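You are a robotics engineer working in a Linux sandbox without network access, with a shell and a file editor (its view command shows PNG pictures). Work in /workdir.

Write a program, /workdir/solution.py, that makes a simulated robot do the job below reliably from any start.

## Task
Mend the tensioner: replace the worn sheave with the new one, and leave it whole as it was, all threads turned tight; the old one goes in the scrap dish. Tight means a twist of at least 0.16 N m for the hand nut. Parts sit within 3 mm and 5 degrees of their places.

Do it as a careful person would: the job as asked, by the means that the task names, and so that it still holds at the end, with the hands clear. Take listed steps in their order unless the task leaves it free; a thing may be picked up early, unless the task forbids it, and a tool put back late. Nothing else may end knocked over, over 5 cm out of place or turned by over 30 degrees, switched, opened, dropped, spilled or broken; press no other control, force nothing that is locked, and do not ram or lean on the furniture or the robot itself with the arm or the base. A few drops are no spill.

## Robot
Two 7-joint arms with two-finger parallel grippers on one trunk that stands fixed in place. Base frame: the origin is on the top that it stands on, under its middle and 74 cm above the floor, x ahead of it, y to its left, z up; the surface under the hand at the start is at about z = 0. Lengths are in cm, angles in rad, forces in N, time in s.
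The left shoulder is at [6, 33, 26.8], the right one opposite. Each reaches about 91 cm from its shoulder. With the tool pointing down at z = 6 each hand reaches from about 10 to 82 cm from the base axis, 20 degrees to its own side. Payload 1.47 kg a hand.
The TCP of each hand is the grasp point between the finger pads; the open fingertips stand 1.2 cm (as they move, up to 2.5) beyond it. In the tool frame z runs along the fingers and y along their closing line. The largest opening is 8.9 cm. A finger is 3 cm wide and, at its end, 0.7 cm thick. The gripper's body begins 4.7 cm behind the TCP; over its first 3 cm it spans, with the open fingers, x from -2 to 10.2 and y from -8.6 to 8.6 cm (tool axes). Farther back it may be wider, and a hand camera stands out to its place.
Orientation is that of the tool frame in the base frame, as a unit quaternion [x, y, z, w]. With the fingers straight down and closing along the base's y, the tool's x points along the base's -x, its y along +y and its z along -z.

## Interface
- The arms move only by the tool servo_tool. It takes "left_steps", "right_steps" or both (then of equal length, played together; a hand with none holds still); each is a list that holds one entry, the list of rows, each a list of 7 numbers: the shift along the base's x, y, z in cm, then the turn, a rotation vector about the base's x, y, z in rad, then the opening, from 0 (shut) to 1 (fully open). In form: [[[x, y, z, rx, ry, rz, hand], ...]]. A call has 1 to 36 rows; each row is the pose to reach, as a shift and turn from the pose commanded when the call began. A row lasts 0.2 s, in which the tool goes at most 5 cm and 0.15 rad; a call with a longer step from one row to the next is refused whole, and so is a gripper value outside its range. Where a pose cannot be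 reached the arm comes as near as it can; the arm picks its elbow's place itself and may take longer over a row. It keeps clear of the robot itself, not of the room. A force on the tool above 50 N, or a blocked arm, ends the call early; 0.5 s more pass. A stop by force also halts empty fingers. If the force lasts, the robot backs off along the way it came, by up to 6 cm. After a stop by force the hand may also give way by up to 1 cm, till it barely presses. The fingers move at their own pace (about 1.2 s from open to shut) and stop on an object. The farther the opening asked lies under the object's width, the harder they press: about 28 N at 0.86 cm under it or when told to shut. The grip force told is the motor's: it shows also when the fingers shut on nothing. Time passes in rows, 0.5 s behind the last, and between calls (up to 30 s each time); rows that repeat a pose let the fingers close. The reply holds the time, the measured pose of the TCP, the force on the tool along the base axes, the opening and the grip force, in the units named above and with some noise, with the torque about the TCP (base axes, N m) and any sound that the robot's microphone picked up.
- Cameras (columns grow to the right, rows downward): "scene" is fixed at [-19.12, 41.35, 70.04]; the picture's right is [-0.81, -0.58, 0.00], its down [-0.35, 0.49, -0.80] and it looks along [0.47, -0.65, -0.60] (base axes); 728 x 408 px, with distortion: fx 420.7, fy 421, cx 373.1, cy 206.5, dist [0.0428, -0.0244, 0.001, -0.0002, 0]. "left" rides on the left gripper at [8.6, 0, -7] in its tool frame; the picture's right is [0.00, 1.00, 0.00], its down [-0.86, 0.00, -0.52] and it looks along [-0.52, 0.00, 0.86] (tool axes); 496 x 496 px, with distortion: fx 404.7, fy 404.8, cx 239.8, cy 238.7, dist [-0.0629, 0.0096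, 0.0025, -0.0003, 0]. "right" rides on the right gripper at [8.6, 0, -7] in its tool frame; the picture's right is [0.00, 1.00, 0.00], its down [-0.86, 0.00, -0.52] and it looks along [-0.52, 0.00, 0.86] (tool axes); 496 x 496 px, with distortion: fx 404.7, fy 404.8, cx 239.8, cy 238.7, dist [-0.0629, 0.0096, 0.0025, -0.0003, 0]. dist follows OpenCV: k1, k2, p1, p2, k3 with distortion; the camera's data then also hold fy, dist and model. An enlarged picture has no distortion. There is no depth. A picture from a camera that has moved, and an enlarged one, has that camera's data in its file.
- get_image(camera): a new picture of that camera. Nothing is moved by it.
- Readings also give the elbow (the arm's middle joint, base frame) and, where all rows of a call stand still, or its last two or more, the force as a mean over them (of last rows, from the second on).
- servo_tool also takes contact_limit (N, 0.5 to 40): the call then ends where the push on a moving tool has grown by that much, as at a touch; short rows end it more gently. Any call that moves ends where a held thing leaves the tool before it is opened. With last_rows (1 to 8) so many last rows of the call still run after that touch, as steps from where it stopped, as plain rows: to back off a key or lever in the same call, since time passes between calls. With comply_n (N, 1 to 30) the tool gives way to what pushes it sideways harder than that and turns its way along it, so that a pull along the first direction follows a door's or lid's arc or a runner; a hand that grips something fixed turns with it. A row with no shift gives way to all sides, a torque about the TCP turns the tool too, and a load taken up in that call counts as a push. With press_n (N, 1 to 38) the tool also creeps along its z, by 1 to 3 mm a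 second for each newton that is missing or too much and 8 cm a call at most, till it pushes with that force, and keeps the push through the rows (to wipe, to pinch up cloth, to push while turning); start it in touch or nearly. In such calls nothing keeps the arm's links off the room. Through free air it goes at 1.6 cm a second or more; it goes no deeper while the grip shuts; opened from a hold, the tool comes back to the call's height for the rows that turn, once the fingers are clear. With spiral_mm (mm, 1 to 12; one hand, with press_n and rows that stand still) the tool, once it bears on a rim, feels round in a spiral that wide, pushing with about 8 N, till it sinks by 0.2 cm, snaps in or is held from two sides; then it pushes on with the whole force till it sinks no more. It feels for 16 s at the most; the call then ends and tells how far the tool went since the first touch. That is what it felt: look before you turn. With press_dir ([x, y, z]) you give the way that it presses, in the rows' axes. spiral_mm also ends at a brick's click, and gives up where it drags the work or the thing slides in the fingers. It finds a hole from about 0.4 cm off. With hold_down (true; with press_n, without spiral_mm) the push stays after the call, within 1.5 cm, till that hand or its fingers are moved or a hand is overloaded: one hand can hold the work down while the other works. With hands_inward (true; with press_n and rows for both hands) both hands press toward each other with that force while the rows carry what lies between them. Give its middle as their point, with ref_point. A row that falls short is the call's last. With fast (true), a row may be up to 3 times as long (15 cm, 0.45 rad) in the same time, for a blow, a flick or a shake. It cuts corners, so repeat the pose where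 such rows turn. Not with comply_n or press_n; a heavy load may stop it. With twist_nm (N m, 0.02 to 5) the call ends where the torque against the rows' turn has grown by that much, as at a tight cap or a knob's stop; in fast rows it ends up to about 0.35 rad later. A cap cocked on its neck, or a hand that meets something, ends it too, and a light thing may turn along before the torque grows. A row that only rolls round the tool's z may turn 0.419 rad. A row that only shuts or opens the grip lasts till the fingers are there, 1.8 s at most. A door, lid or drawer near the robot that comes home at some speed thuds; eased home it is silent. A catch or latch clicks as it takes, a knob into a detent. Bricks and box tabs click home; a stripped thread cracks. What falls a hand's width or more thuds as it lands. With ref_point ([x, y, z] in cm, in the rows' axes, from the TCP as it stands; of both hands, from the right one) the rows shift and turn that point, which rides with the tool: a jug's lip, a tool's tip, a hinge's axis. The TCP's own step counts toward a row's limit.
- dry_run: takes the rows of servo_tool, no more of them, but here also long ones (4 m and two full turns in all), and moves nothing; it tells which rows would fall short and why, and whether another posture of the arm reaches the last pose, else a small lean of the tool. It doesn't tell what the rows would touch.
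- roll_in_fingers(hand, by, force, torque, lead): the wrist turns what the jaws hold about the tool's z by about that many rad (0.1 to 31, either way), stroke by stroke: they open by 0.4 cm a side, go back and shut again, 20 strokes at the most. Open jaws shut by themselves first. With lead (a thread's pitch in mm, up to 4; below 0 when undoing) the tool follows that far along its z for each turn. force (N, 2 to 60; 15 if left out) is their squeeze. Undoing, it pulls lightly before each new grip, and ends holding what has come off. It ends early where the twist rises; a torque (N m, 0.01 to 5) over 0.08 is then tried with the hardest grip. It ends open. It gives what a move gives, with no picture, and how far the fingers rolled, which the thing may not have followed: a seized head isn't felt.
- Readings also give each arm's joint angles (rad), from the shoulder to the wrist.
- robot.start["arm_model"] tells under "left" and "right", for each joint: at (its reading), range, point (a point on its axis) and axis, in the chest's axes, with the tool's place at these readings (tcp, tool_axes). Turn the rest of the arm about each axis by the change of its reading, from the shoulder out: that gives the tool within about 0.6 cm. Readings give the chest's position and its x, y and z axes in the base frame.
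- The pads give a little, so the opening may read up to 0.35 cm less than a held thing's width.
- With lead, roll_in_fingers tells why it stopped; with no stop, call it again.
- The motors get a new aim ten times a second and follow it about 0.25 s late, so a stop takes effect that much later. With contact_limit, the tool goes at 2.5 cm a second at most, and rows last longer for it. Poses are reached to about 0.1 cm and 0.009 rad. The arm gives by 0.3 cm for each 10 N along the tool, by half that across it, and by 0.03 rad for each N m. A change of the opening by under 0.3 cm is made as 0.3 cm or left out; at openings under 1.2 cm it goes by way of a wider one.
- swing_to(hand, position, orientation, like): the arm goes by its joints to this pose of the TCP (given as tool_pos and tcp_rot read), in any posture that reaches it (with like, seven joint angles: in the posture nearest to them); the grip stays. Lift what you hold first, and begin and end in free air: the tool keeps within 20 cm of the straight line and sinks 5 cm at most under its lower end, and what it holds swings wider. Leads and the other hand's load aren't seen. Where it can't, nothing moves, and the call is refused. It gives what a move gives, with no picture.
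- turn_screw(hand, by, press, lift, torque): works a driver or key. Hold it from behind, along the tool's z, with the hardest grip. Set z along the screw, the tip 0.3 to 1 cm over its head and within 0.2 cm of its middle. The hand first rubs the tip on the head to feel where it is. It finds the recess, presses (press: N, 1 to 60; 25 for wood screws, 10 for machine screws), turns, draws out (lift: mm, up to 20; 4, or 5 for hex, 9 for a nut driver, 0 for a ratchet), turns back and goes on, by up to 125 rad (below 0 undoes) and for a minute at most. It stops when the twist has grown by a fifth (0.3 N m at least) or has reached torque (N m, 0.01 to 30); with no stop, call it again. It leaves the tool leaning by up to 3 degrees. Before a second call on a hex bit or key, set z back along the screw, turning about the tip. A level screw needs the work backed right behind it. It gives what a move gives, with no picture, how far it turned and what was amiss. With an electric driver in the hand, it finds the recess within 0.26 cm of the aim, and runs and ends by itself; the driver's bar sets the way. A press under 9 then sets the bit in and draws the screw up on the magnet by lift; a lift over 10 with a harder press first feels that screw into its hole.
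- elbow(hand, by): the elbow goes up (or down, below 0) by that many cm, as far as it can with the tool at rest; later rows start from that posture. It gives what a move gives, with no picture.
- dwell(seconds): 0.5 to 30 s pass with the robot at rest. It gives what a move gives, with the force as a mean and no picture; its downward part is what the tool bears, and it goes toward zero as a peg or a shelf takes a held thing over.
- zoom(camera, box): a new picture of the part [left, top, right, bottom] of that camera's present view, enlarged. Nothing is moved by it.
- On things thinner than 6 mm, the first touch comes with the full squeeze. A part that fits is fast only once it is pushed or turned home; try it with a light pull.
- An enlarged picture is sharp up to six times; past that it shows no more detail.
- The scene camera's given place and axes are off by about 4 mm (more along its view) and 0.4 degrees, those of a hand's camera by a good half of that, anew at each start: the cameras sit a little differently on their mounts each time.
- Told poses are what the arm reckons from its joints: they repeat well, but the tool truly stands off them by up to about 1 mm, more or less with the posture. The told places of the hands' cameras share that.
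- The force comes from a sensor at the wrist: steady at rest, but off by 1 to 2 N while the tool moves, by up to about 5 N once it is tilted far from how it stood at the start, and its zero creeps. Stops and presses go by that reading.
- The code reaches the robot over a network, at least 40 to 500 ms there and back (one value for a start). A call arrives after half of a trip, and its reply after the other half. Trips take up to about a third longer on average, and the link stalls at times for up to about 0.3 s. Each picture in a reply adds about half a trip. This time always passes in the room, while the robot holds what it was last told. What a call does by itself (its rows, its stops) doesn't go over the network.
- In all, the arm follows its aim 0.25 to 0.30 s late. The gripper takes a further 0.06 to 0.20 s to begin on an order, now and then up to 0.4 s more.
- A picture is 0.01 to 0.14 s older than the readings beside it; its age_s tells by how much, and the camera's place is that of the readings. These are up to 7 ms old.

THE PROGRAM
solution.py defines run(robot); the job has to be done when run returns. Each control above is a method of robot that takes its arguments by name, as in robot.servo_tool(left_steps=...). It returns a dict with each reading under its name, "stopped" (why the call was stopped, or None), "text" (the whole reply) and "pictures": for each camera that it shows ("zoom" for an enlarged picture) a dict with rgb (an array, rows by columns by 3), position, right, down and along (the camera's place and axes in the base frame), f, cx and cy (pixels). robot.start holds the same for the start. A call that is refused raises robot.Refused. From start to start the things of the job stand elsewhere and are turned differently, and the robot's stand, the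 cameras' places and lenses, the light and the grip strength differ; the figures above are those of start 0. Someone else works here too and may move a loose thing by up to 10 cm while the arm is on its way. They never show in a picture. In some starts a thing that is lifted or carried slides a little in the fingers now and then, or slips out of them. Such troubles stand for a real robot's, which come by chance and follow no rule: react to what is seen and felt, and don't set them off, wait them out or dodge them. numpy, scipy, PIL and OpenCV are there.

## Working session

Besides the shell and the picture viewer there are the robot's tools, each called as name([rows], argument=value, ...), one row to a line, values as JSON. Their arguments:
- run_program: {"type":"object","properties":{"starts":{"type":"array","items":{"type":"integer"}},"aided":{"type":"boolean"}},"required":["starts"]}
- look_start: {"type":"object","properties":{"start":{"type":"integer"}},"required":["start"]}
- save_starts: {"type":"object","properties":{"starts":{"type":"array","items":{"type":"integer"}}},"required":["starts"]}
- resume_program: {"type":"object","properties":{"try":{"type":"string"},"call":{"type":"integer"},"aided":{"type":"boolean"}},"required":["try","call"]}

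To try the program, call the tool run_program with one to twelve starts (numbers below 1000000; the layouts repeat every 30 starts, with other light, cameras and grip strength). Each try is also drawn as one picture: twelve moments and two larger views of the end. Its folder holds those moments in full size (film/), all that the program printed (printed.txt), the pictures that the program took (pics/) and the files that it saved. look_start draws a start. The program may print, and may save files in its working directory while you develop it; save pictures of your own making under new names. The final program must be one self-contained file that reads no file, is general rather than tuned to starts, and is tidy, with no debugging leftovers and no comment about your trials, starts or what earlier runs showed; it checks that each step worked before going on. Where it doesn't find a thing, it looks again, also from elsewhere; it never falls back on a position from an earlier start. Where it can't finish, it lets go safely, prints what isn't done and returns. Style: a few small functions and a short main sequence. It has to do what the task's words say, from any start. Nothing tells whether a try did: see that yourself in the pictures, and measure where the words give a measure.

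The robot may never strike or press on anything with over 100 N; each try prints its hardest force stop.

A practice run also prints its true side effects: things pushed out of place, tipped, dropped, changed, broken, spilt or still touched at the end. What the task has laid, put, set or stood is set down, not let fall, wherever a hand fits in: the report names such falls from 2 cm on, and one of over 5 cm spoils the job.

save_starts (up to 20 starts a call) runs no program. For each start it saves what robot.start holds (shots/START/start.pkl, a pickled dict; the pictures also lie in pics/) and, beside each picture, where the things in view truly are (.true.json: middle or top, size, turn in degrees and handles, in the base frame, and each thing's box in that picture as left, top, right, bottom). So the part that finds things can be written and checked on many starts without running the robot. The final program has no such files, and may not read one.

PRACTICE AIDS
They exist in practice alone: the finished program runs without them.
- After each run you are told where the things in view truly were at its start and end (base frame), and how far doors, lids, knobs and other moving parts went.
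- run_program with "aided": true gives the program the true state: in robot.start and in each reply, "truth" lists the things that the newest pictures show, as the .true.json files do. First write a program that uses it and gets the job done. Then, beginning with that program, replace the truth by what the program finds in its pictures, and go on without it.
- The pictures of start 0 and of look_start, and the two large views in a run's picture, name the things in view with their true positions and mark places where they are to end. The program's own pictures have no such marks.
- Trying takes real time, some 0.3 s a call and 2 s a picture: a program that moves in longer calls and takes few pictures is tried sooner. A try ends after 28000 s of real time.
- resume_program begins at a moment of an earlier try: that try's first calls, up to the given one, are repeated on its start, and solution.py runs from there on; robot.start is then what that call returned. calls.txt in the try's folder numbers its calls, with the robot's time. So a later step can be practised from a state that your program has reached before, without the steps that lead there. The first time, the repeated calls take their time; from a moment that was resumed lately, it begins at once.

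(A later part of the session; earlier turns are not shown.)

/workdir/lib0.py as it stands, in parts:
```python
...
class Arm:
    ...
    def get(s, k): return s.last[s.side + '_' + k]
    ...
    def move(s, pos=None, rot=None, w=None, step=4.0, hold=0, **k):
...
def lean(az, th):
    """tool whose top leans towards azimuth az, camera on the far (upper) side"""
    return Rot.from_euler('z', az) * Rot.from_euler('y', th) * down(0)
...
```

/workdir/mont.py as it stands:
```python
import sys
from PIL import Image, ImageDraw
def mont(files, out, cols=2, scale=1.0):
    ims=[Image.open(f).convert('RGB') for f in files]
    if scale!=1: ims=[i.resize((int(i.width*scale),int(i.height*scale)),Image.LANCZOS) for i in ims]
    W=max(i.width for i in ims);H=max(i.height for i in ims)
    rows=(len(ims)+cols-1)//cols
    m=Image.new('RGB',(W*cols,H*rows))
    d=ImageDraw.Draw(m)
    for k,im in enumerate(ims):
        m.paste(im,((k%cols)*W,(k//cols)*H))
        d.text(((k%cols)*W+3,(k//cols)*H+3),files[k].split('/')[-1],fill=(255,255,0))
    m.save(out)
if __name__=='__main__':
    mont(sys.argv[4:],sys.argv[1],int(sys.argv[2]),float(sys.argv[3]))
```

View /workdir/tmp/m.png

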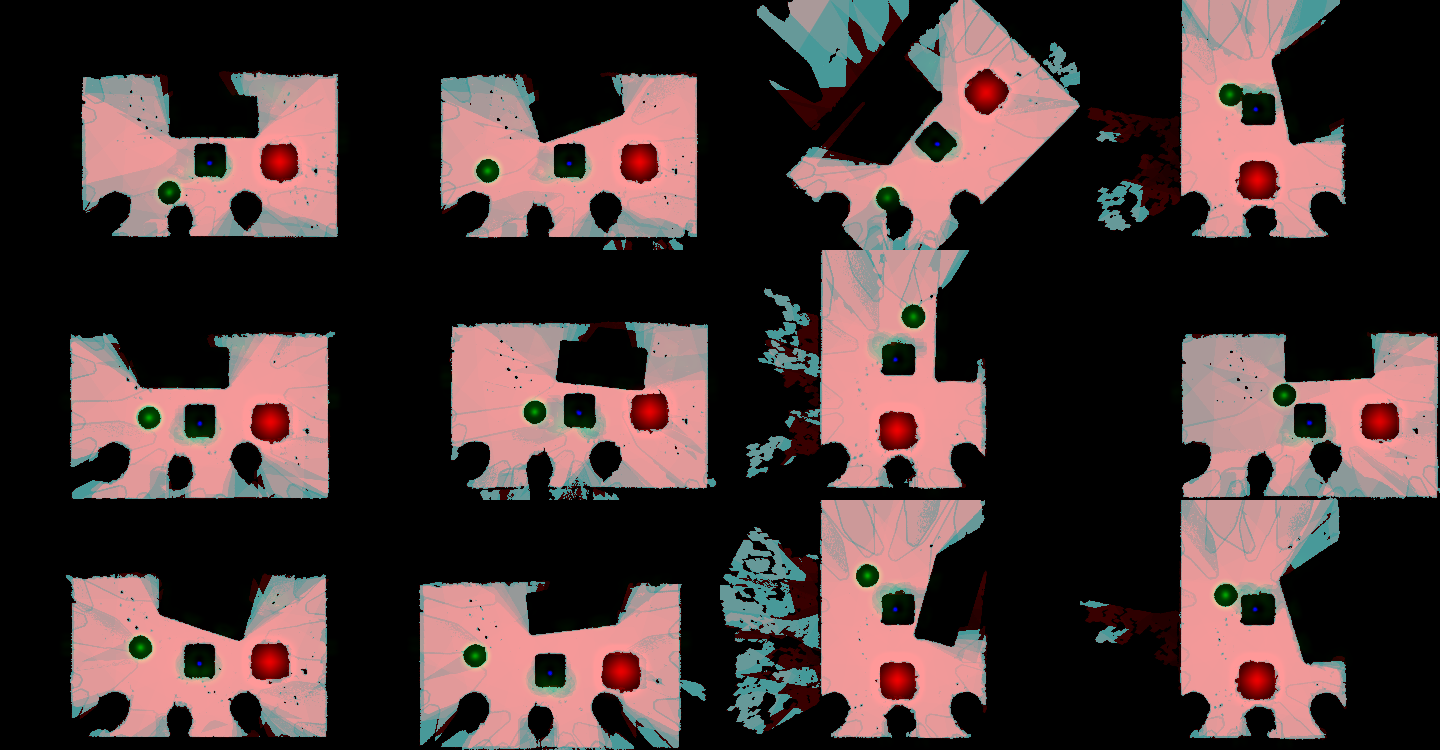

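```bash
cd /workdir && python3 mont.py tmp/m.png 4 0.75 $(for f in runs/00[45789]*/pics/*zoom.png; do python3 -c "
from PIL import Image;import sys
print('$f' if Image.open('$f').width==496 else '')"; done); grep -n "joint\|\[.*,.*,.*,.*,.*,.*,.*\]" runs/010_start17/printed.txt | head -20; cat e6.py | head -60
```

```text
3:[('line sheave', [28.0, -15.0, 3.1], -90.0, 0), ('new sheave', [35.3, 22.3, 0.9], -141.0, 0), ('line sheave', [28.0, -15.0, 8.5], -90.0, 0), ('line sheave', [28.0, -15.0, 11.2], -90.0, 0), ('worn sheave', [28.0, -15.0, 5.8], -90.0, 0)]
8:[('line sheave', [28.0, -15.0, 3.1], -90.0, 0), ('new sheave', [35.3, 22.3, 0.9], -141.0, 0), ('line sheave', [28.0, -15.0, 8.5], -90.0, 0), ('line sheave', [28.0, -15.0, 11.2], -90.0, 0), ('worn sheave', [28.0, -15.0, 5.8], -90.0, 0)]
13:[('line sheave', [28.0, -15.0, 3.1], -90.0, 0), ('new sheave', [35.3, 22.3, 0.9], -141.0, 0), ('line sheave', [28.0, -15.0, 8.5], -90.0, 0), ('line sheave', [27.9, -15.0, 17.2], -90.0, 0), ('worn sheave', [28.0, -15.0, 5.8], -90.0, 0)]
16:[('line sheave', [28.0, -15.0, 3.1], -90.0, 0), ('new sheave', [35.3, 22.3, 0.9], -141.0, 0), ('line sheave', [28.0, -15.0, 8.5], -90.0, 0), ('line sheave', [42.9, 10.0, 0.9], -87.0, 0), ('worn sheave', [28.0, -15.0, 5.8], -90.0, 0)]
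32:[('line sheave', [28.0, -15.0, 3.1], -90.0, 0), ('new sheave', [35.3, 22.3, 0.9], -141.0, 0), ('line sheave', [28.0, -15.0, 8.5], -90.0, 0), ('line sheave', [42.9, 10.0, 0.9], -87.0, 0), ('worn sheave', [28.0, -15.0, 5.8], -90.0, 0)]
37:[('line sheave', [28.0, -15.0, 3.1], -90.0, 0), ('new sheave', [35.3, 22.3, 0.9], -141.0, 0), ('line sheave', [28.0, -15.0, 8.5], -90.0, 0), ('line sheave', [42.9, 10.0, 0.9], -87.0, 0), ('worn sheave', [28.0, -15.0, 5.8], -90.0, 0)]
44:[('line sheave', [28.0, -15.0, 3.1], -90.0, 0), ('new sheave', [35.3, 22.3, 0.9], -141.0, 0), ('line sheave', [28.0, -15.1, 17.5], -90.0, 0), ('line sheave', [42.9, 10.0, 0.9], -87.0, 0), ('worn sheave', [28.0, -15.0, 5.8], -90.0, 0)]
47:[('line sheave', [28.0, -15.0, 3.1], -90.0, 0), ('new sheave', [35.3, 22.3, 0.9], -141.0, 0), ('line sheave', [41.6, 0.2, 0.9], -87.0, 0), ('line sheave', [42.9, 10.0, 0.9], -87.0, 0), ('worn sheave', [28.0, -15.0, 5.8], -90.0, 0)]
def run(robot):
    a = Arm(robot,'left')
    az = np.radians(135); th=0.62
    R = lean(az, th)
    def J(t): a.show(t)
    def Z(box=[140,200,340,400], *n):
        z = robot.zoom(camera='left', box=box); print(T(z,*n)); return z
    def go(p, w, **k):
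        """p: where the lower finger corner is to be"""
        return a.move(np.array(p) - R.apply([-1.35,0,tip(w)+0.1]), R, **k)
    def corner(w): return a.pos + R.apply([-1.5,0,tip(w)])
    # table touch
    go([38,-2,19],3.2); a.move(w=3.2); go([38,-2,1],3.2); go([38,-2,-0.6],3.2,step=0.08,contact_limit=2); J('table'); print('corner',corner(3.2))
    go([38,-2,19],3.2)
    for name, z0, w, park in (('sheave',11.1,3.2,[44,10]),('spacer',9.4,2.0,[30,-3]),('sheave',8.4,3.2,[42,0]),('spacer',6.7,2.0,[35,-3]),('worn',5.7,3.2,[22,-2.5+16])):
        a.move(w=w+1.0); go([28,-15,17],w); Z([140,200,340,400],name)
        go([28,-15,z0+1.4],w, step=0.4, contact_limit=4); J('above'); 
        go([28,-15,z0-0.5],w, step=0.08, contact_limit=2); J('touch'); print('corner',corner(w+1.0))
        a.z(a.cp[2]+0.15); a.move(w=w-1); J('grip'); Z([140,200,340,400],name)
        robot.zoom(camera='scene', box=[290,130,380,230])
        zc = corner(w)[2]
        while corner(w)[2] < 16.6:
            a.z(a.cp[2]+1.5, step=0.25, contact_limit=10); J('  lift')
            if a.last['stopped']: return
        Z([140,200,340,400],name)
        if name=='worn': return
        go([*park,18],w); go([*park,2],w); go([*park,-0.3],w,step=0.1,contact_limit=2); J('set'); print('corner',corner(w))
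        a.move(w=w+1); Z([140,200,340,400],name); go([*park,18],w)
```

View /workdir/tmp/m.png

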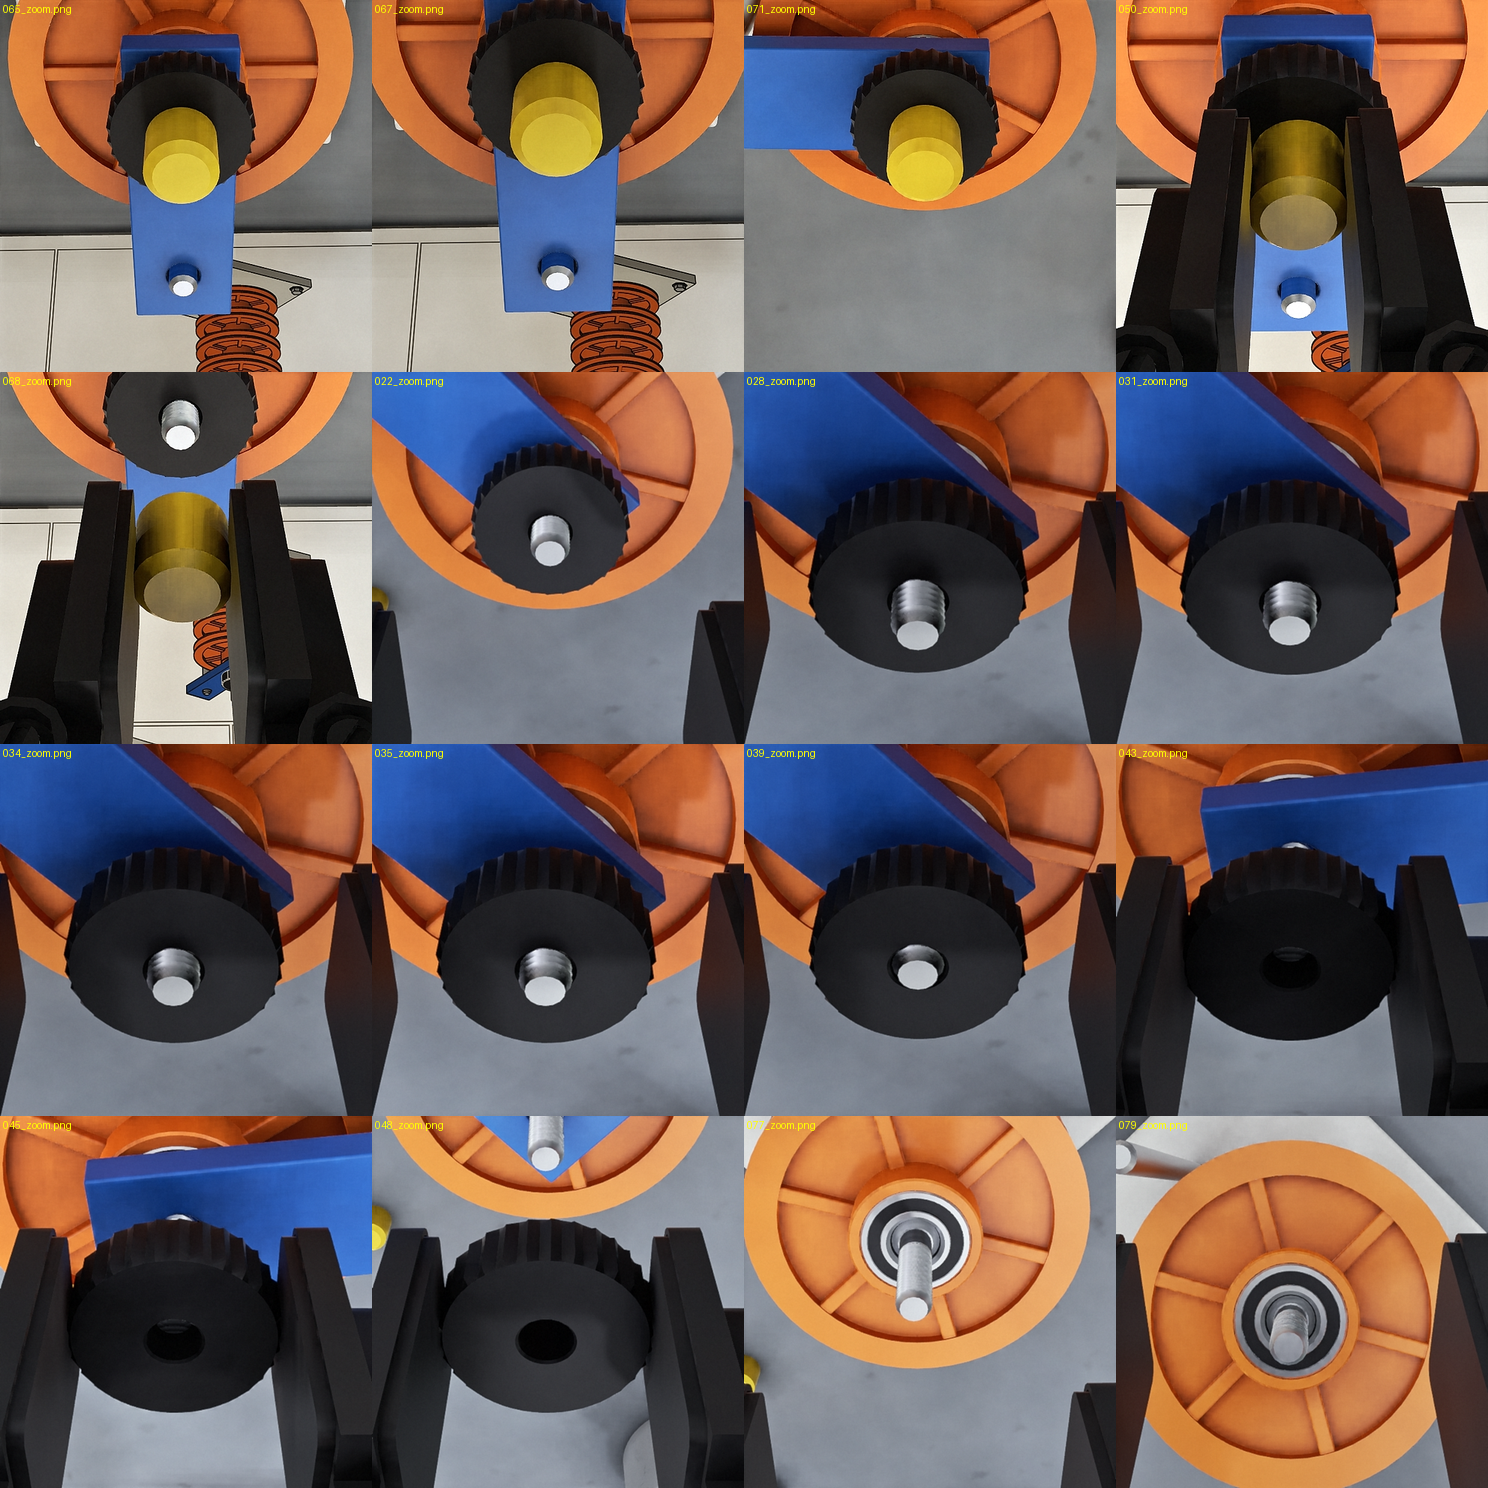

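```bash
cd /workdir && cat > e9.py <<'EOF'
def run(robot):
    a = Arm(robot,'left')
    f=open('log.txt','w')
    def J(t): print(t,'t',a.last['clock'],'err',a.pos-a.cp,np.round((a.rot*a.cr.inv()).magnitude(),3),'q',np.round(a.get('joint angles'),2),'el',np.round(a.get('elbow')),(a.last['stopped'] or '')[:40],'SHORT' if 'reach' in a.last['text'] else '',file=f)
    a.move([45,25,35],lean(np.radians(100),0)); a.move([50,33,25],lean(np.pi,0)); J('s')
    for rel in (0,20,45):
        R=lean(np.radians(180+rel),.62)
        a.move([66,33,18],R); J(f'rel{rel}')
        for z,xs in ((18,(58,50,42,36)),(5,(36,42,50,58,66))):
            for x in xs: a.move([x,33,z]); J(f' r{x-6} z{z}')
    R=lean(np.radians(200),.62)
    for k in range(3):
        a.move([50+k*4,25,22],R); a.move([58,33,22])
        for z in (19,17,16,14,12.5,11,9,7,5):
            d=np.array([58,33,z])-a.pos
            a.move(a.cp+d,step=.5,contact_limit=8); print('desc',z,np.round(a.pos-[58,33,z],3),a.force,file=f)
    for d in (.02,.02,.02,.02,-.02,-.02,-.02,-.02,.05,.05,-.05,-.05,.1,-.1):
        p=a.pos; a.move(a.cp+[0,d,0],hold=1); print('tiny',d,np.round(a.pos-p,3),file=f)
EOF
cat lib0.py e9.py > solution.py
```

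```text
(no output)
```

run_program(starts=[0])

```text
start 0: the program ran to its end; ended at 123 s after 79 calls; force stops 0; side effects: none; picture: runs/013_start0/film.png
truly, at the start (base frame, cm): line sheave middle [28.0, -15.0, 3.1], turned -90.0 degrees; new sheave middle [13.4, 5.4, 0.9], turned 66.0 degrees; line sheave middle [28.0, -15.0, 8.5], turned -90.0 degrees; line sheave middle [28.0, -15.0, 11.2], turned -90.0 degrees; guard link middle [30.8, -15.0, 12.4], turned -90.0 degrees; hand nut middle [28.0, -15.0, 13.7], turned -90.0 degrees; thread cap middle [28.0, -15.0, 15.3], turned -90.0 degrees; worn sheave middle [28.0, -15.0, 5.8], turned -90.0 degrees; scrap dish inside top [29.0, -50.0, 0.4], turned -90.0 degrees; scrap dish middle [29.0, -50.0, 1.5], turned -90.0 degrees; leaflet middle [51.3, -17.0, 13.3], turned -90.0 degrees
truly, at the end (base frame, cm): line sheave middle [28.0, -15.0, 3.1], turned -90.0 degrees; new sheave middle [13.4, 5.4, 0.9], turned 66.0 degrees; line sheave middle [28.0, -15.0, 8.5], turned -90.0 degrees; line sheave middle [28.0, -15.0, 11.2], turned -90.0 degrees; guard link middle [30.8, -15.0, 12.4], turned -90.0 degrees; hand nut middle [28.0, -15.0, 13.7], turned -90.0 degrees; thread cap middle [28.0, -15.0, 15.3], turned -90.0 degrees; worn sheave middle [28.0, -15.0, 5.8], turned -90.0 degrees; scrap dish inside top [29.0, -50.0, 0.4], turned -90.0 degrees; scrap dish middle [29.0, -50.0, 1.5], turned -90.0 degrees
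```

```bash
cd /workdir && cat runs/013_start0/log.txt; cat runs/013_start0/calls.txt | head -12
```

```text
s t 6.0 err [ 0.07  0.04 -0.01] 0.004 q [ 0.11 -0.11 -0.11  2.1  -0.01  1.15  0.01] el [ 8. 33. 56.]  
rel0 t 7.9 err [ 0.03  0.12 -0.09] 0.003 q [ 0.08  0.21 -0.08  2.22  0.08  0.1  -0.07] el [17. 32. 54.]  
 r52 z18 t 9.2 err [ 0.    0.05 -0.02] 0.004 q [ 0.11 -0.02 -0.11  2.52 -0.02  0.03  0.01] el [11. 33. 56.]  
 r44 z18 t 10.3 err [ 0.04 -0.02 -0.03] 0.003 q [ 0.04 -0.29 -0.07  2.79 -0.12  0.02  0.09] el [ 3. 34. 56.]  
 r36 z18 t 12.2 err [ 0.1  -0.04  0.09] 0.003 q [ 0.03 -0.65 -0.06  3.04 -0.13  0.14  0.09] el [-8. 34. 53.]  
 r30 z18 t 14.5 err [ 0.09  0.   -0.04] 0.004 q [ 0.3  -1.15 -0.57  3.16 -0.9   0.57  0.53] el [-17.  43.  43.]  
 r30 z5 t 16.4 err [ 0.01  0.03 -0.04] 0.002 q [ 0.9  -0.86 -1.55  3.04 -2.32  0.56  1.44] el [-4. 54. 46.]  
 r36 z5 t 17.6 err [ 0.11 -0.04 -0.03] 0.007 q [ 1.24 -0.87 -1.64  2.84 -2.23  0.63  1.48] el [ 4. 56. 45.]  
 r44 z5 t 18.7 err [ 0.08  0.02 -0.07] 0.007 q [ 1.55 -0.93 -1.77  2.59 -2.14  0.66  1.43] el [11. 57. 44.]  
 r52 z5 t 20.6 err [-0.01  0.08  0.  ] 0.005 q [ 1.78 -1.01 -1.86  2.34 -2.05  0.68  1.32] el [16. 57. 41.]  
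 r60 z5 t 21.7 err [-0.02  0.09 -0.01] 0.007 q [ 2.   -1.1  -1.93  2.05 -1.93  0.69  1.18] el [22. 56. 38.]  
rel20 t 23.2 err [-0.06  0.09 -0.01] 0.003 q [ 1.96 -0.86 -1.66  2.05 -1.61  0.98  1.38] el [19. 52. 46.]  
 r52 z18 t 24.4 err [-0.03  0.06 -0.06] 0.002 q [ 1.65 -0.78 -1.45  2.34 -1.59  0.94  1.46] el [13. 53. 48.]  
 r44 z18 t 26.3 err [0.03 0.   0.02] 0.003 q [ 1.34 -0.87 -1.18  2.6  -1.57  0.99  1.48] el [ 6. 55. 47.]  
 r36 z18 t 27.4 err [ 0.05 -0.02  0.  ] 0.003 q [ 1.07 -1.07 -0.94  2.86 -1.5   1.08  1.45] el [-2. 56. 44.]  
 r30 z18 t 28.6 err [ 0.09  0.04 -0.03] 0.003 q [ 0.88 -1.32 -0.75  3.06 -1.35  1.19  1.34] el [-9. 56. 38.]  
 r30 z5 t 30.1 err [0.05 0.03 0.  ] 0.004 q [ 1.08 -0.93 -1.4   3.08 -2.13  0.95  1.82] el [-0. 56. 45.]  
 r36 z5 t 31.9 err [ 0.    0.04 -0.01] 0.004 q [ 1.37 -0.88 -1.54  2.87 -2.1   0.95  1.85] el [ 7. 56. 46.]  
 r44 z5 t 33.1 err [-0.03  0.08  0.  ] 0.005 q [ 1.66 -0.92 -1.7   2.61 -2.05  0.96  1.8 ] el [13. 56. 44.]  
 r52 z5 t 34.2 err [0. 0. 0.] 0.006 q [ 1.89 -1.   -1.81  2.34 -2.01  0.97  1.7 ] el [19. 55. 42.]  
 r60 z5 t 35.3 err [-0.03 -0.01 -0.01] 0.006 q [ 2.09 -1.1  -1.89  2.05 -1.96  0.98  1.56] el [24. 54. 39.]  
rel45 t 37.6 err [ 0.03  0.06 -0.02] 0.005 q [ 2.16 -0.89 -1.68  1.92 -1.59  1.34  1.77] el [23. 49. 45.]  
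 r52 z18 t 38.7 err [ 0.   -0.01 -0.09] 0.008 q [ 1.9  -0.84 -1.48  2.22 -1.55  1.33  1.87] el [18. 52. 47.]  
 r44 z18 t 40.6 err [ 0.09 -0.03 -0.05] 0.005 q [ 1.63 -0.86 -1.23  2.48 -1.5   1.37  1.93] el [12. 54. 47.]  
 r36 z18 t 41.7 err [ 0.05  0.03 -0.01] 0.007 q [ 1.41 -1.   -0.98  2.73 -1.43  1.46  1.96] el [ 6. 56. 45.]  
 r30 z18 t 42.9 err [ 0.1  -0.03 -0.07] 0.005 q [ 1.3  -1.15 -0.79  2.89 -1.31  1.56  1.97] el [ 3. 58. 42.]  
 r30 z5 t 44.5 err [ 0.13  0.04 -0.02] 0.005 q [ 1.48 -0.86 -1.35  2.96 -1.78  1.28  2.31] el [ 9. 55. 47.]  
 r36 z5 t 45.7 err [ 0.12 -0.02  0.04] 0.003 q [ 1.67 -0.82 -1.52  2.77 -1.8   1.24  2.28] el [13. 54. 47.]  
 r44 z5 t 47.5 err [0.06 0.02 0.  ] 0.002 q [ 1.9  -0.86 -1.7   2.51 -1.82  1.23  2.19] el [18. 53. 45.]  
 r52 z5 t 48.7 err [-0.01  0.05 -0.02] 0.005 q [ 2.1  -0.94 -1.84  2.24 -1.82  1.24  2.08] el [23. 52. 43.]  
 r60 z5 t 49.9 err [-0.01  0.04  0.01] 0.003 q [ 2.28 -1.05 -1.92  1.95 -1.82  1.25  1.94] el [27. 50. 40.]  
desc 19 [ 0.05 -0.02  0.07] [ 0.3  0.2 -0.1]
desc 17 [ 0.    0.06 -0.02] [ 0.6  0.2 -0.1]
desc 16 [ 0.01  0.03 -0.02] [ 0.3  0.2 -0.1]
desc 14 [ 0.03 -0.04 -0.04] [ 0.5  0.  -0.2]
desc 12.5 [-0.05  0.    0.04] [0.3 0.2 0.1]
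desc 11 [0.01 0.   0.03] [0.3 0.2 0.1]
desc 9 [ 0.04  0.05 -0.06] [0.3 0.2 0. ]
desc 7 [-0.03 -0.04  0.  ] [ 0.5  0.3 -0.1]
desc 5 [-0.04  0.03 -0.03] [ 0.5  0.2 -0.1]
desc 19 [ 0.02 -0.03  0.01] [ 0.6  0.3 -0.2]
desc 17 [-0.02  0.08  0.02] [0.4 0.1 0.1]
desc 16 [-0.02 -0.01 -0.04] [ 0.4  0.2 -0.3]
desc 14 [-0.01 -0.01  0.05] [0.3 0.1 0. ]
desc 12.5 [ 0.07 -0.04 -0.04] [0.4 0.1 0. ]
desc 11 [-0.02  0.04  0.01] [ 0.4  0.1 -0.1]
desc 9 [-0.03  0.01  0.  ] [ 0.3  0.2 -0.1]
desc 7 [ 0.   -0.07 -0.03] [ 0.5 -0.1 -0.3]
desc 5 [0.01 0.03 0.04] [0.3 0.2 0. ]
desc 19 [0.03 0.   0.12] [ 0.5  0.2 -0.1]
desc 17 [-0.06 -0.05  0.02] [0.5 0.2 0.1]
desc 16 [-0.01 -0.03 -0.02] [ 0.4  0.  -0.1]
desc 14 [-0.01  0.02 -0.01] [ 0.5  0.  -0.3]
desc 12.5 [0.04 0.06 0.02] [0.5 0.2 0. ]
desc 11 [-0.03 -0.05 -0.07] [ 0.3  0.2 -0.2]
desc 9 [ 0.04 -0.04  0.04] [ 0.4  0.2 -0.3]
desc 7 [0.03 0.02 0.02] [ 0.4  0.1 -0.2]
desc 5 [-0.04  0.06 -0.03] [0.2 0.5 0. ]
tiny 0.02 [0.   0.01 0.02]
tiny 0.02 [0. 0. 0.]
tiny 0.02 [0. 0. 0.]
tiny 0.02 [0. 0. 0.]
tiny -0.02 [0. 0. 0.]
tiny -0.02 [0. 0. 0.]
tiny -0.02 [0. 0. 0.]
tiny -0.02 [0. 0. 0.]
tiny 0.05 [0. 0. 0.]
tiny 0.05 [-0.04  0.07  0.  ]
tiny -0.05 [ 0.05 -0.09 -0.01]
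tiny -0.05 [0. 0. 0.]
tiny 0.1 [-0.05  0.11 -0.01]
tiny -0.1 [ 0.04 -0.07  0.02]
1 3.2 s servo_tool
2 6.0 s servo_tool
3 7.9 s servo_tool
4 9.2 s servo_tool
5 10.3 s servo_tool
6 12.2 s servo_tool
7 14.5 s servo_tool
8 16.4 s servo_tool
9 17.6 s servo_tool
10 18.7 s servo_tool
11 20.6 s servo_tool
12 21.7 s servo_tool
```

```bash
cd /workdir && mkdir -p src && cat > src/a_head.py <<'EOF'
"""Mend the tensioner: strip it down to the worn sheave, scrap that, and build it up with the new one.

Lengths are in cm and angles in rad, in the base frame. A part's position is the middle of its foot.
"""
from dataclasses import dataclass, field

import cv2
import numpy as np
from scipy import ndimage
from scipy.optimize import least_squares
from scipy.spatial.transform import Rotation

UP = np.array([0.0, 0.0, 1.0])


def wrap(angle):
    return (angle + np.pi) % (2 * np.pi) - np.pi


def heading(angle):
    return np.stack([np.cos(angle), np.sin(angle), 0 * angle], -1)


def bearing(vector):
    return np.arctan2(vector[..., 1], vector[..., 0])


def span(vector):
    """Length of a vector as seen from above."""
    return np.hypot(vector[..., 0], vector[..., 1])


def at_height(point, z):
    return np.array([point[0], point[1], z])


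# ---------------------------------------------------------------- the parts

# Weights of log red, green and blue that fall from a part to what lies round it.
LIGHT, DARK = (0.33, 0.33, 0.33), (-0.33, -0.33, -0.33)
YELLOW, BLUE, WARM = (-0.5, 1.5, -1.0), (-0.7, 0.0, 0.7), (0.7, 0.0, -0.7)


def edges(points, normals, low, high, tint):
    """An upright wall as rows of: x, y, outward normal, lowest and highest z, colour weights."""
    return np.hstack([points, normals, np.tile([low, high, *tint], (len(points), 1))])


def circle(radius, low, high, tint):
    normals = heading(np.linspace(0, 2 * np.pi, 48, endpoint=False))[:, :2]
    return edges(radius * normals, normals, low, high, tint)


def oblong(length, width, low, high, tint):
    sides = [((x, s * width / 2), (0, s)) for s in (-1, 1) for x in np.linspace(-0.47, 0.47, 20) * length]
    ends = [((s * length / 2, y), (s, 0)) for s in (-1, 1) for y in np.linspace(-0.4, 0.4, 12) * width]
    return edges(*map(np.array, zip(*sides, *ends)), low, high, tint)


@dataclass(eq=False)
class Kind:
    name: str
    height: float
    radius: float  # of the room that it takes up
    width: float  # between the fingers
    grip: float  # height of the finger tips above its foot
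    tilt: float  # lean of the tool that holds it
    outline: np.ndarray


LEAN = 0.62  # lets the fingers go down beside the axle with the palm clear of its top
CAP = Kind("cap", 1.6, 0.8, 1.6, 0.4, 0.0, circle(0.8, 0.05, 1.42, YELLOW))
NUT = Kind("nut", 1.4, 1.7, 3.4, 0.25, 0.0, circle(1.68, 0.05, 1.35, DARK))
LINK = Kind("link", 0.8, 4.6, 2.8, 0.15, 0.0, oblong(8.8, 2.8, 0.0, 0.8, BLUE))
SPACER = Kind("spacer", 0.9, 1.1, 2.2, 0.15, LEAN, np.vstack([
    circle(1.1, 0.05, 0.87, YELLOW), circle(0.74, 0.9, 0.9, DARK)]))
SHEAVE = Kind("sheave", 1.8, 4.5, 3.4, 1.05, LEAN, np.vstack([
    circle(0.885, 1.8, 1.8, LIGHT), circle(1.21, 1.8, 1.8, DARK), circle(3.6, 0.9, 0.9, DARK)]))

EOF
cat > src/b_view.py <<'EOF'

# ---------------------------------------------------------------- seeing

class View:
    """A picture without distortion, its colours scaled so that the table is (1, 1, 1)."""

    def __init__(self, picture, table, mount_error):
        self.axes = np.array([picture[key] for key in ("right", "down", "along")])
        self.eye = np.array(picture["position"]) + mount_error @ self.axes
        self.focal, self.middle = picture["f"], np.array([picture["cx"], picture["cy"]])
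        self.rgb = (picture["rgb"] / table).astype(np.float32)
        self.log = np.log(cv2.GaussianBlur(self.rgb, (0, 0), 0.8) + 0.15)

    def project(self, points):
        local = (points - self.eye) @ self.axes.T
        return local[..., :2] / np.maximum(local[..., 2:], 1e-3) * self.focal + self.middle

    def sample(self, image, points):
        """The image's values where these points show; NaN outside the picture."""
        pixels = self.project(points).astype(np.float32)
        return cv2.remap(image, pixels, None, cv2.INTER_LINEAR, borderValue=(np.nan,) * 3)

    def trace(self, outline, pose):
        """Points and normals of an outline's silhouette; pose is x, y, z and a rotation vector."""
        turn = Rotation.from_rotvec(pose[3:])
        eye = turn.inv().apply(self.eye - pose[:3])
        faces_eye = ((eye[:2] - outline[:, :2]) * outline[:, 2:4]).sum(1) > 0
        z = np.where(faces_eye, outline[:, 4], outline[:, 5])
        return pose[:3] + turn.apply(np.c_[outline[:, :2], z]), turn.apply(np.c_[outline[:, 2:4], 0 * z])

    def contrast(self, outline, points, normals, gap):
        """How much the part's colour falls across each of these points (rows: the outline's)."""
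        normals = gap * normals[:, None]
        fall = self.sample(self.log, points - normals) - self.sample(self.log, points + normals)
        return np.nan_to_num((fall * outline[:, None, 6:]).sum(2))

    def search(self, outline, pose, reach):
        """The pose, shifted by up to reach in x and y, at which the outline stands out most."""
        steps = np.arange(-reach, reach + 0.01, 0.15)
        shifts = np.stack(np.meshgrid(steps, steps, [0.0]), -1).reshape(-1, 3)
        points, normals = self.trace(outline, pose)
        score = np.tanh(self.contrast(outline, points[:, None] + shifts, normals, 0.15) / 0.3).mean(0)
        return pose + np.r_[shifts[score.argmax()], 0, 0, 0]

    def fit(self, outline, pose, free):
        """Moves the free numbers of the pose till the outline lies on edges. Gives the share that does."""
        pose, free = np.array(pose, float), list(free)

        def misses(values):
            pose[free] = values
            return ((self.project(self.trace(outline, pose)[0]) - found) * across).sum(1) * seen / scale

        for reach in (0.3, 0.15, 0.08):
            points, normals = self.trace(outline, pose)
            steps = np.linspace(-reach, reach, 31)
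            line = points[:, None] + steps[:, None] * normals[:, None]
            fall = self.contrast(outline, line, normals, 0.04)
            weight = np.maximum(fall - 0.8 * fall.max(1, keepdims=True), 0) + 1e-9
            found = self.project(points + normals * (weight @ steps / weight.sum(1))[:, None])
            seen = fall.max(1) > 0.07
            along = self.project(points + 0.01 * np.cross(UP, normals)) - self.project(points)
            across = along[:, ::-1] * [1, -1] / (np.linalg.norm(along, axis=1, keepdims=True) + 1e-9)
            scale = self.focal / np.linalg.norm(pose[:3] - self.eye)
            left = misses(least_squares(misses, pose[free], loss="cauchy", f_scale=reach / 4, diff_step=None).x)
        return pose, np.mean(seen & (np.abs(left) < 0.05))

EOF
cat > dbg.py <<'EOF'
import numpy as np, cv2, json
from PIL import Image
np.set_printoptions(precision=3, suppress=True, linewidth=200)
def load(f):
    p=json.load(open(f.replace('.png','.json'))); p['rgb']=np.array(Image.open(f).convert('RGB')); return p
def overlay(v, items, size=330, text=''):
    """crop round the first item with the outlines drawn"""
    im=(v.rgb*110).clip(0,255).astype(np.uint8)
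    q=v.project(v.trace(*items[0])[0]); c=(q.min(0)+q.max(0))/2; h=max(np.ptp(q,axis=0).max()*.62,20)
    k=size/(2*h); M=np.array([[k,0,size/2-k*c[0]],[0,k,size/2-k*c[1]]])
    im=cv2.warpAffine(im,M,(size,size),flags=cv2.INTER_CUBIC)
    for o,p in items:
        for x in v.project(v.trace(o,p)[0]):
            x=M@np.r_[x,1]
            if np.abs(x).max()<1e4: cv2.circle(im,(int(x[0]*16),int(x[1]*16)),16,(0,255,0),-1,cv2.LINE_AA,4)
    cv2.putText(im,text,(3,14),0,.45,(255,255,255),1)
    return im
def sheet(ims,out,cols=5):
    ims=list(ims)
    while len(ims)%cols: ims.append(ims[0]*0)
    Image.fromarray(np.vstack([np.hstack(ims[i:i+cols]) for i in range(0,len(ims),cols)])).save(out)
EOF
cat > t5.py <<'EOF'
exec(open('src/a_head.py').read()+open('src/b_view.py').read())
from dbg import *
import time
ims=[]
def go(f,kind,p,free=(0,1),reach=1.0,ref=(112,114,122),yaw=0):
    v=View(load(f),np.array(ref),np.zeros(3)); t=time.time()
    if p is None:
        # nominal in-hand
        R=v.axes; x=-0.86*R[1]-0.52*R[2]; z=-0.52*R[1]+0.86*R[2]
        p=v.eye-8.6*x+7*z+(2.55*z if kind.tilt==0 else -1.35*x+2.62*z)-kind.grip*UP
    p0=np.r_[p,0,0,yaw]; p1=v.search(kind.outline,p0,reach); p2,q=v.fit(kind.outline,p1,free)
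    print(f[-28:],kind.name,p2,round(q,2),'moved',(p2-p0)[:3],round(time.time()-t,2))
    ims.append(overlay(v,[(kind.outline,p2)],text=f[-12:-9]+' %.2f'%q))
r='runs/010_start17/pics/%03d_zoom.png'
go(r%91,SHEAVE,[28,-15,10.3]); go(r%91,SHEAVE,[28,-15,10.3],(0,1,2,3,4)); go(r%97,SHEAVE,[28,-15,10.3]); go(r%103,SHEAVE,None,(0,1,2,3,4)); go(r%136,SHEAVE,[28,-15,7.6])
go(r%141,SHEAVE,[28,-15,7.6]); go(r%184,SHEAVE,[28,-15,4.9]); go(r%189,SHEAVE,[28,-15,4.9]); go(r%200,SHEAVE,None,(0,1,2,3,4)); go(r%113,SPACER,[28,-15,9.4])
go(r%118,SPACER,[28,-15,9.4]); go(r%126,SPACER,None,(0,1,2)); go(r%131,SPACER,None,(0,1,2)); go(r%159,SPACER,[28,-15,6.7]); go(r%174,SPACER,None,(0,1,2))
for n in (65,67,71): go('runs/004_start0/pics/%03d_zoom.png'%n,CAP,[28,-15,14.5],ref=(104,99,95))
go('runs/005_start0/pics/050_zoom.png',CAP,[28,-15,14.5],ref=(104,99,95)); go('runs/005_start0/pics/068_zoom.png',CAP,None,ref=(104,99,95))
go('runs/004_start0/pics/065_zoom.png',NUT,[28,-15,13],ref=(104,99,95)); go('runs/007_start17/pics/022_zoom.png',NUT,[28,-15,13]); go('runs/007_start17/pics/028_zoom.png',NUT,[28,-15,13]); go('runs/009_start17/pics/045_zoom.png',NUT,None); go('runs/009_start17/pics/048_zoom.png',NUT,None)
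sheet(ims,'tmp/m.png')
EOF
python3 t5.py
```

```text
10_start17/pics/091_zoom.png sheave [ 28.196 -14.84   10.3     0.      0.      0.   ] 0.85 moved [0.196 0.16  0.   ] 0.01
10_start17/pics/091_zoom.png sheave [ 28.199 -14.842  10.399   0.004   0.002   0.   ] 0.88 moved [0.199 0.158 0.099] 0.01
10_start17/pics/097_zoom.png sheave [ 28.161 -14.886  10.3     0.      0.      0.   ] 0.7 moved [0.161 0.114 0.   ] 0.01
10_start17/pics/103_zoom.png sheave [ 28.141 -14.902  16.411  -0.016  -0.013   0.   ] 0.8 moved [0.173 0.077 0.321] 0.02
10_start17/pics/136_zoom.png sheave [ 28.174 -14.846   7.6     0.      0.      0.   ] 0.86 moved [0.174 0.154 0.   ] 0.01
10_start17/pics/141_zoom.png sheave [ 28.164 -14.894   7.6     0.      0.      0.   ] 0.64 moved [0.164 0.106 0.   ] 0.01
10_start17/pics/184_zoom.png sheave [ 28.172 -14.834   4.9     0.      0.      0.   ] 0.83 moved [0.172 0.166 0.   ] 0.01
10_start17/pics/189_zoom.png sheave [ 28.154 -14.913   4.9     0.      0.      0.   ] 0.63 moved [0.154 0.087 0.   ] 0.01
10_start17/pics/200_zoom.png sheave [ 28.275 -14.928  17.025  -0.017  -0.015   0.   ] 0.8 moved [0.212 0.042 0.321] 0.02
10_start17/pics/113_zoom.png spacer [ 28.147 -14.83    9.4     0.      0.      0.   ] 0.73 moved [0.147 0.17  0.   ] 0.01
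10_start17/pics/118_zoom.png spacer [ 28.155 -14.873   9.4     0.      0.      0.   ] 0.6 moved [0.155 0.127 0.   ] 0.01
10_start17/pics/126_zoom.png spacer [ 28.057 -14.819  16.805   0.      0.      0.   ] 0.83 moved [0.122 0.134 0.092] 0.01
10_start17/pics/131_zoom.png spacer [30.092 -2.866 -0.086  0.     0.     0.   ] 0.88 moved [0.125 0.135 0.119] 0.01
10_start17/pics/159_zoom.png spacer [ 28.17  -14.788   6.7     0.      0.      0.   ] 0.75 moved [0.17  0.212 0.   ] 0.01
10_start17/pics/174_zoom.png spacer [ 28.11  -14.823  17.036   0.      0.      0.   ] 0.93 moved [ 0.151  0.108 -0.003] 0.01
004_start0/pics/065_zoom.png cap [ 27.953 -15.188  14.5     0.      0.      0.   ] 1.0 moved [-0.047 -0.188  0.   ] 0.01
004_start0/pics/067_zoom.png cap [ 27.942 -15.164  14.5     0.      0.      0.   ] 1.0 moved [-0.058 -0.164  0.   ] 0.01
004_start0/pics/071_zoom.png cap [ 28.062 -15.099  14.5     0.      0.      0.   ] 1.0 moved [ 0.062 -0.099  0.   ] 0.01
005_start0/pics/050_zoom.png cap [ 27.959 -15.135  14.5     0.      0.      0.   ] 0.88 moved [-0.041 -0.135  0.   ] 0.01
005_start0/pics/068_zoom.png cap [ 27.927 -15.114  18.086   0.      0.      0.   ] 0.88 moved [-0.148 -0.056  0.   ] 0.01
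004_start0/pics/065_zoom.png nut [ 28.128 -15.208  13.      0.      0.      0.   ] 0.56 moved [ 0.128 -0.208  0.   ] 0.01
07_start17/pics/022_zoom.png nut [ 28.086 -14.71   13.      0.      0.      0.   ] 0.48 moved [0.086 0.29  0.   ] 0.01
07_start17/pics/028_zoom.png nut [ 28.097 -14.728  13.      0.      0.      0.   ] 0.71 moved [0.097 0.272 0.   ] 0.01
09_start17/pics/045_zoom.png nut [ 27.893 -14.966  14.253   0.      0.      0.   ] 0.62 moved [-0.191  0.028  0.   ] 0.01
09_start17/pics/048_zoom.png nut [ 27.918 -14.684  19.12    0.      0.      0.   ] 0.5 moved [-0.053  0.316  0.   ] 0.01
```

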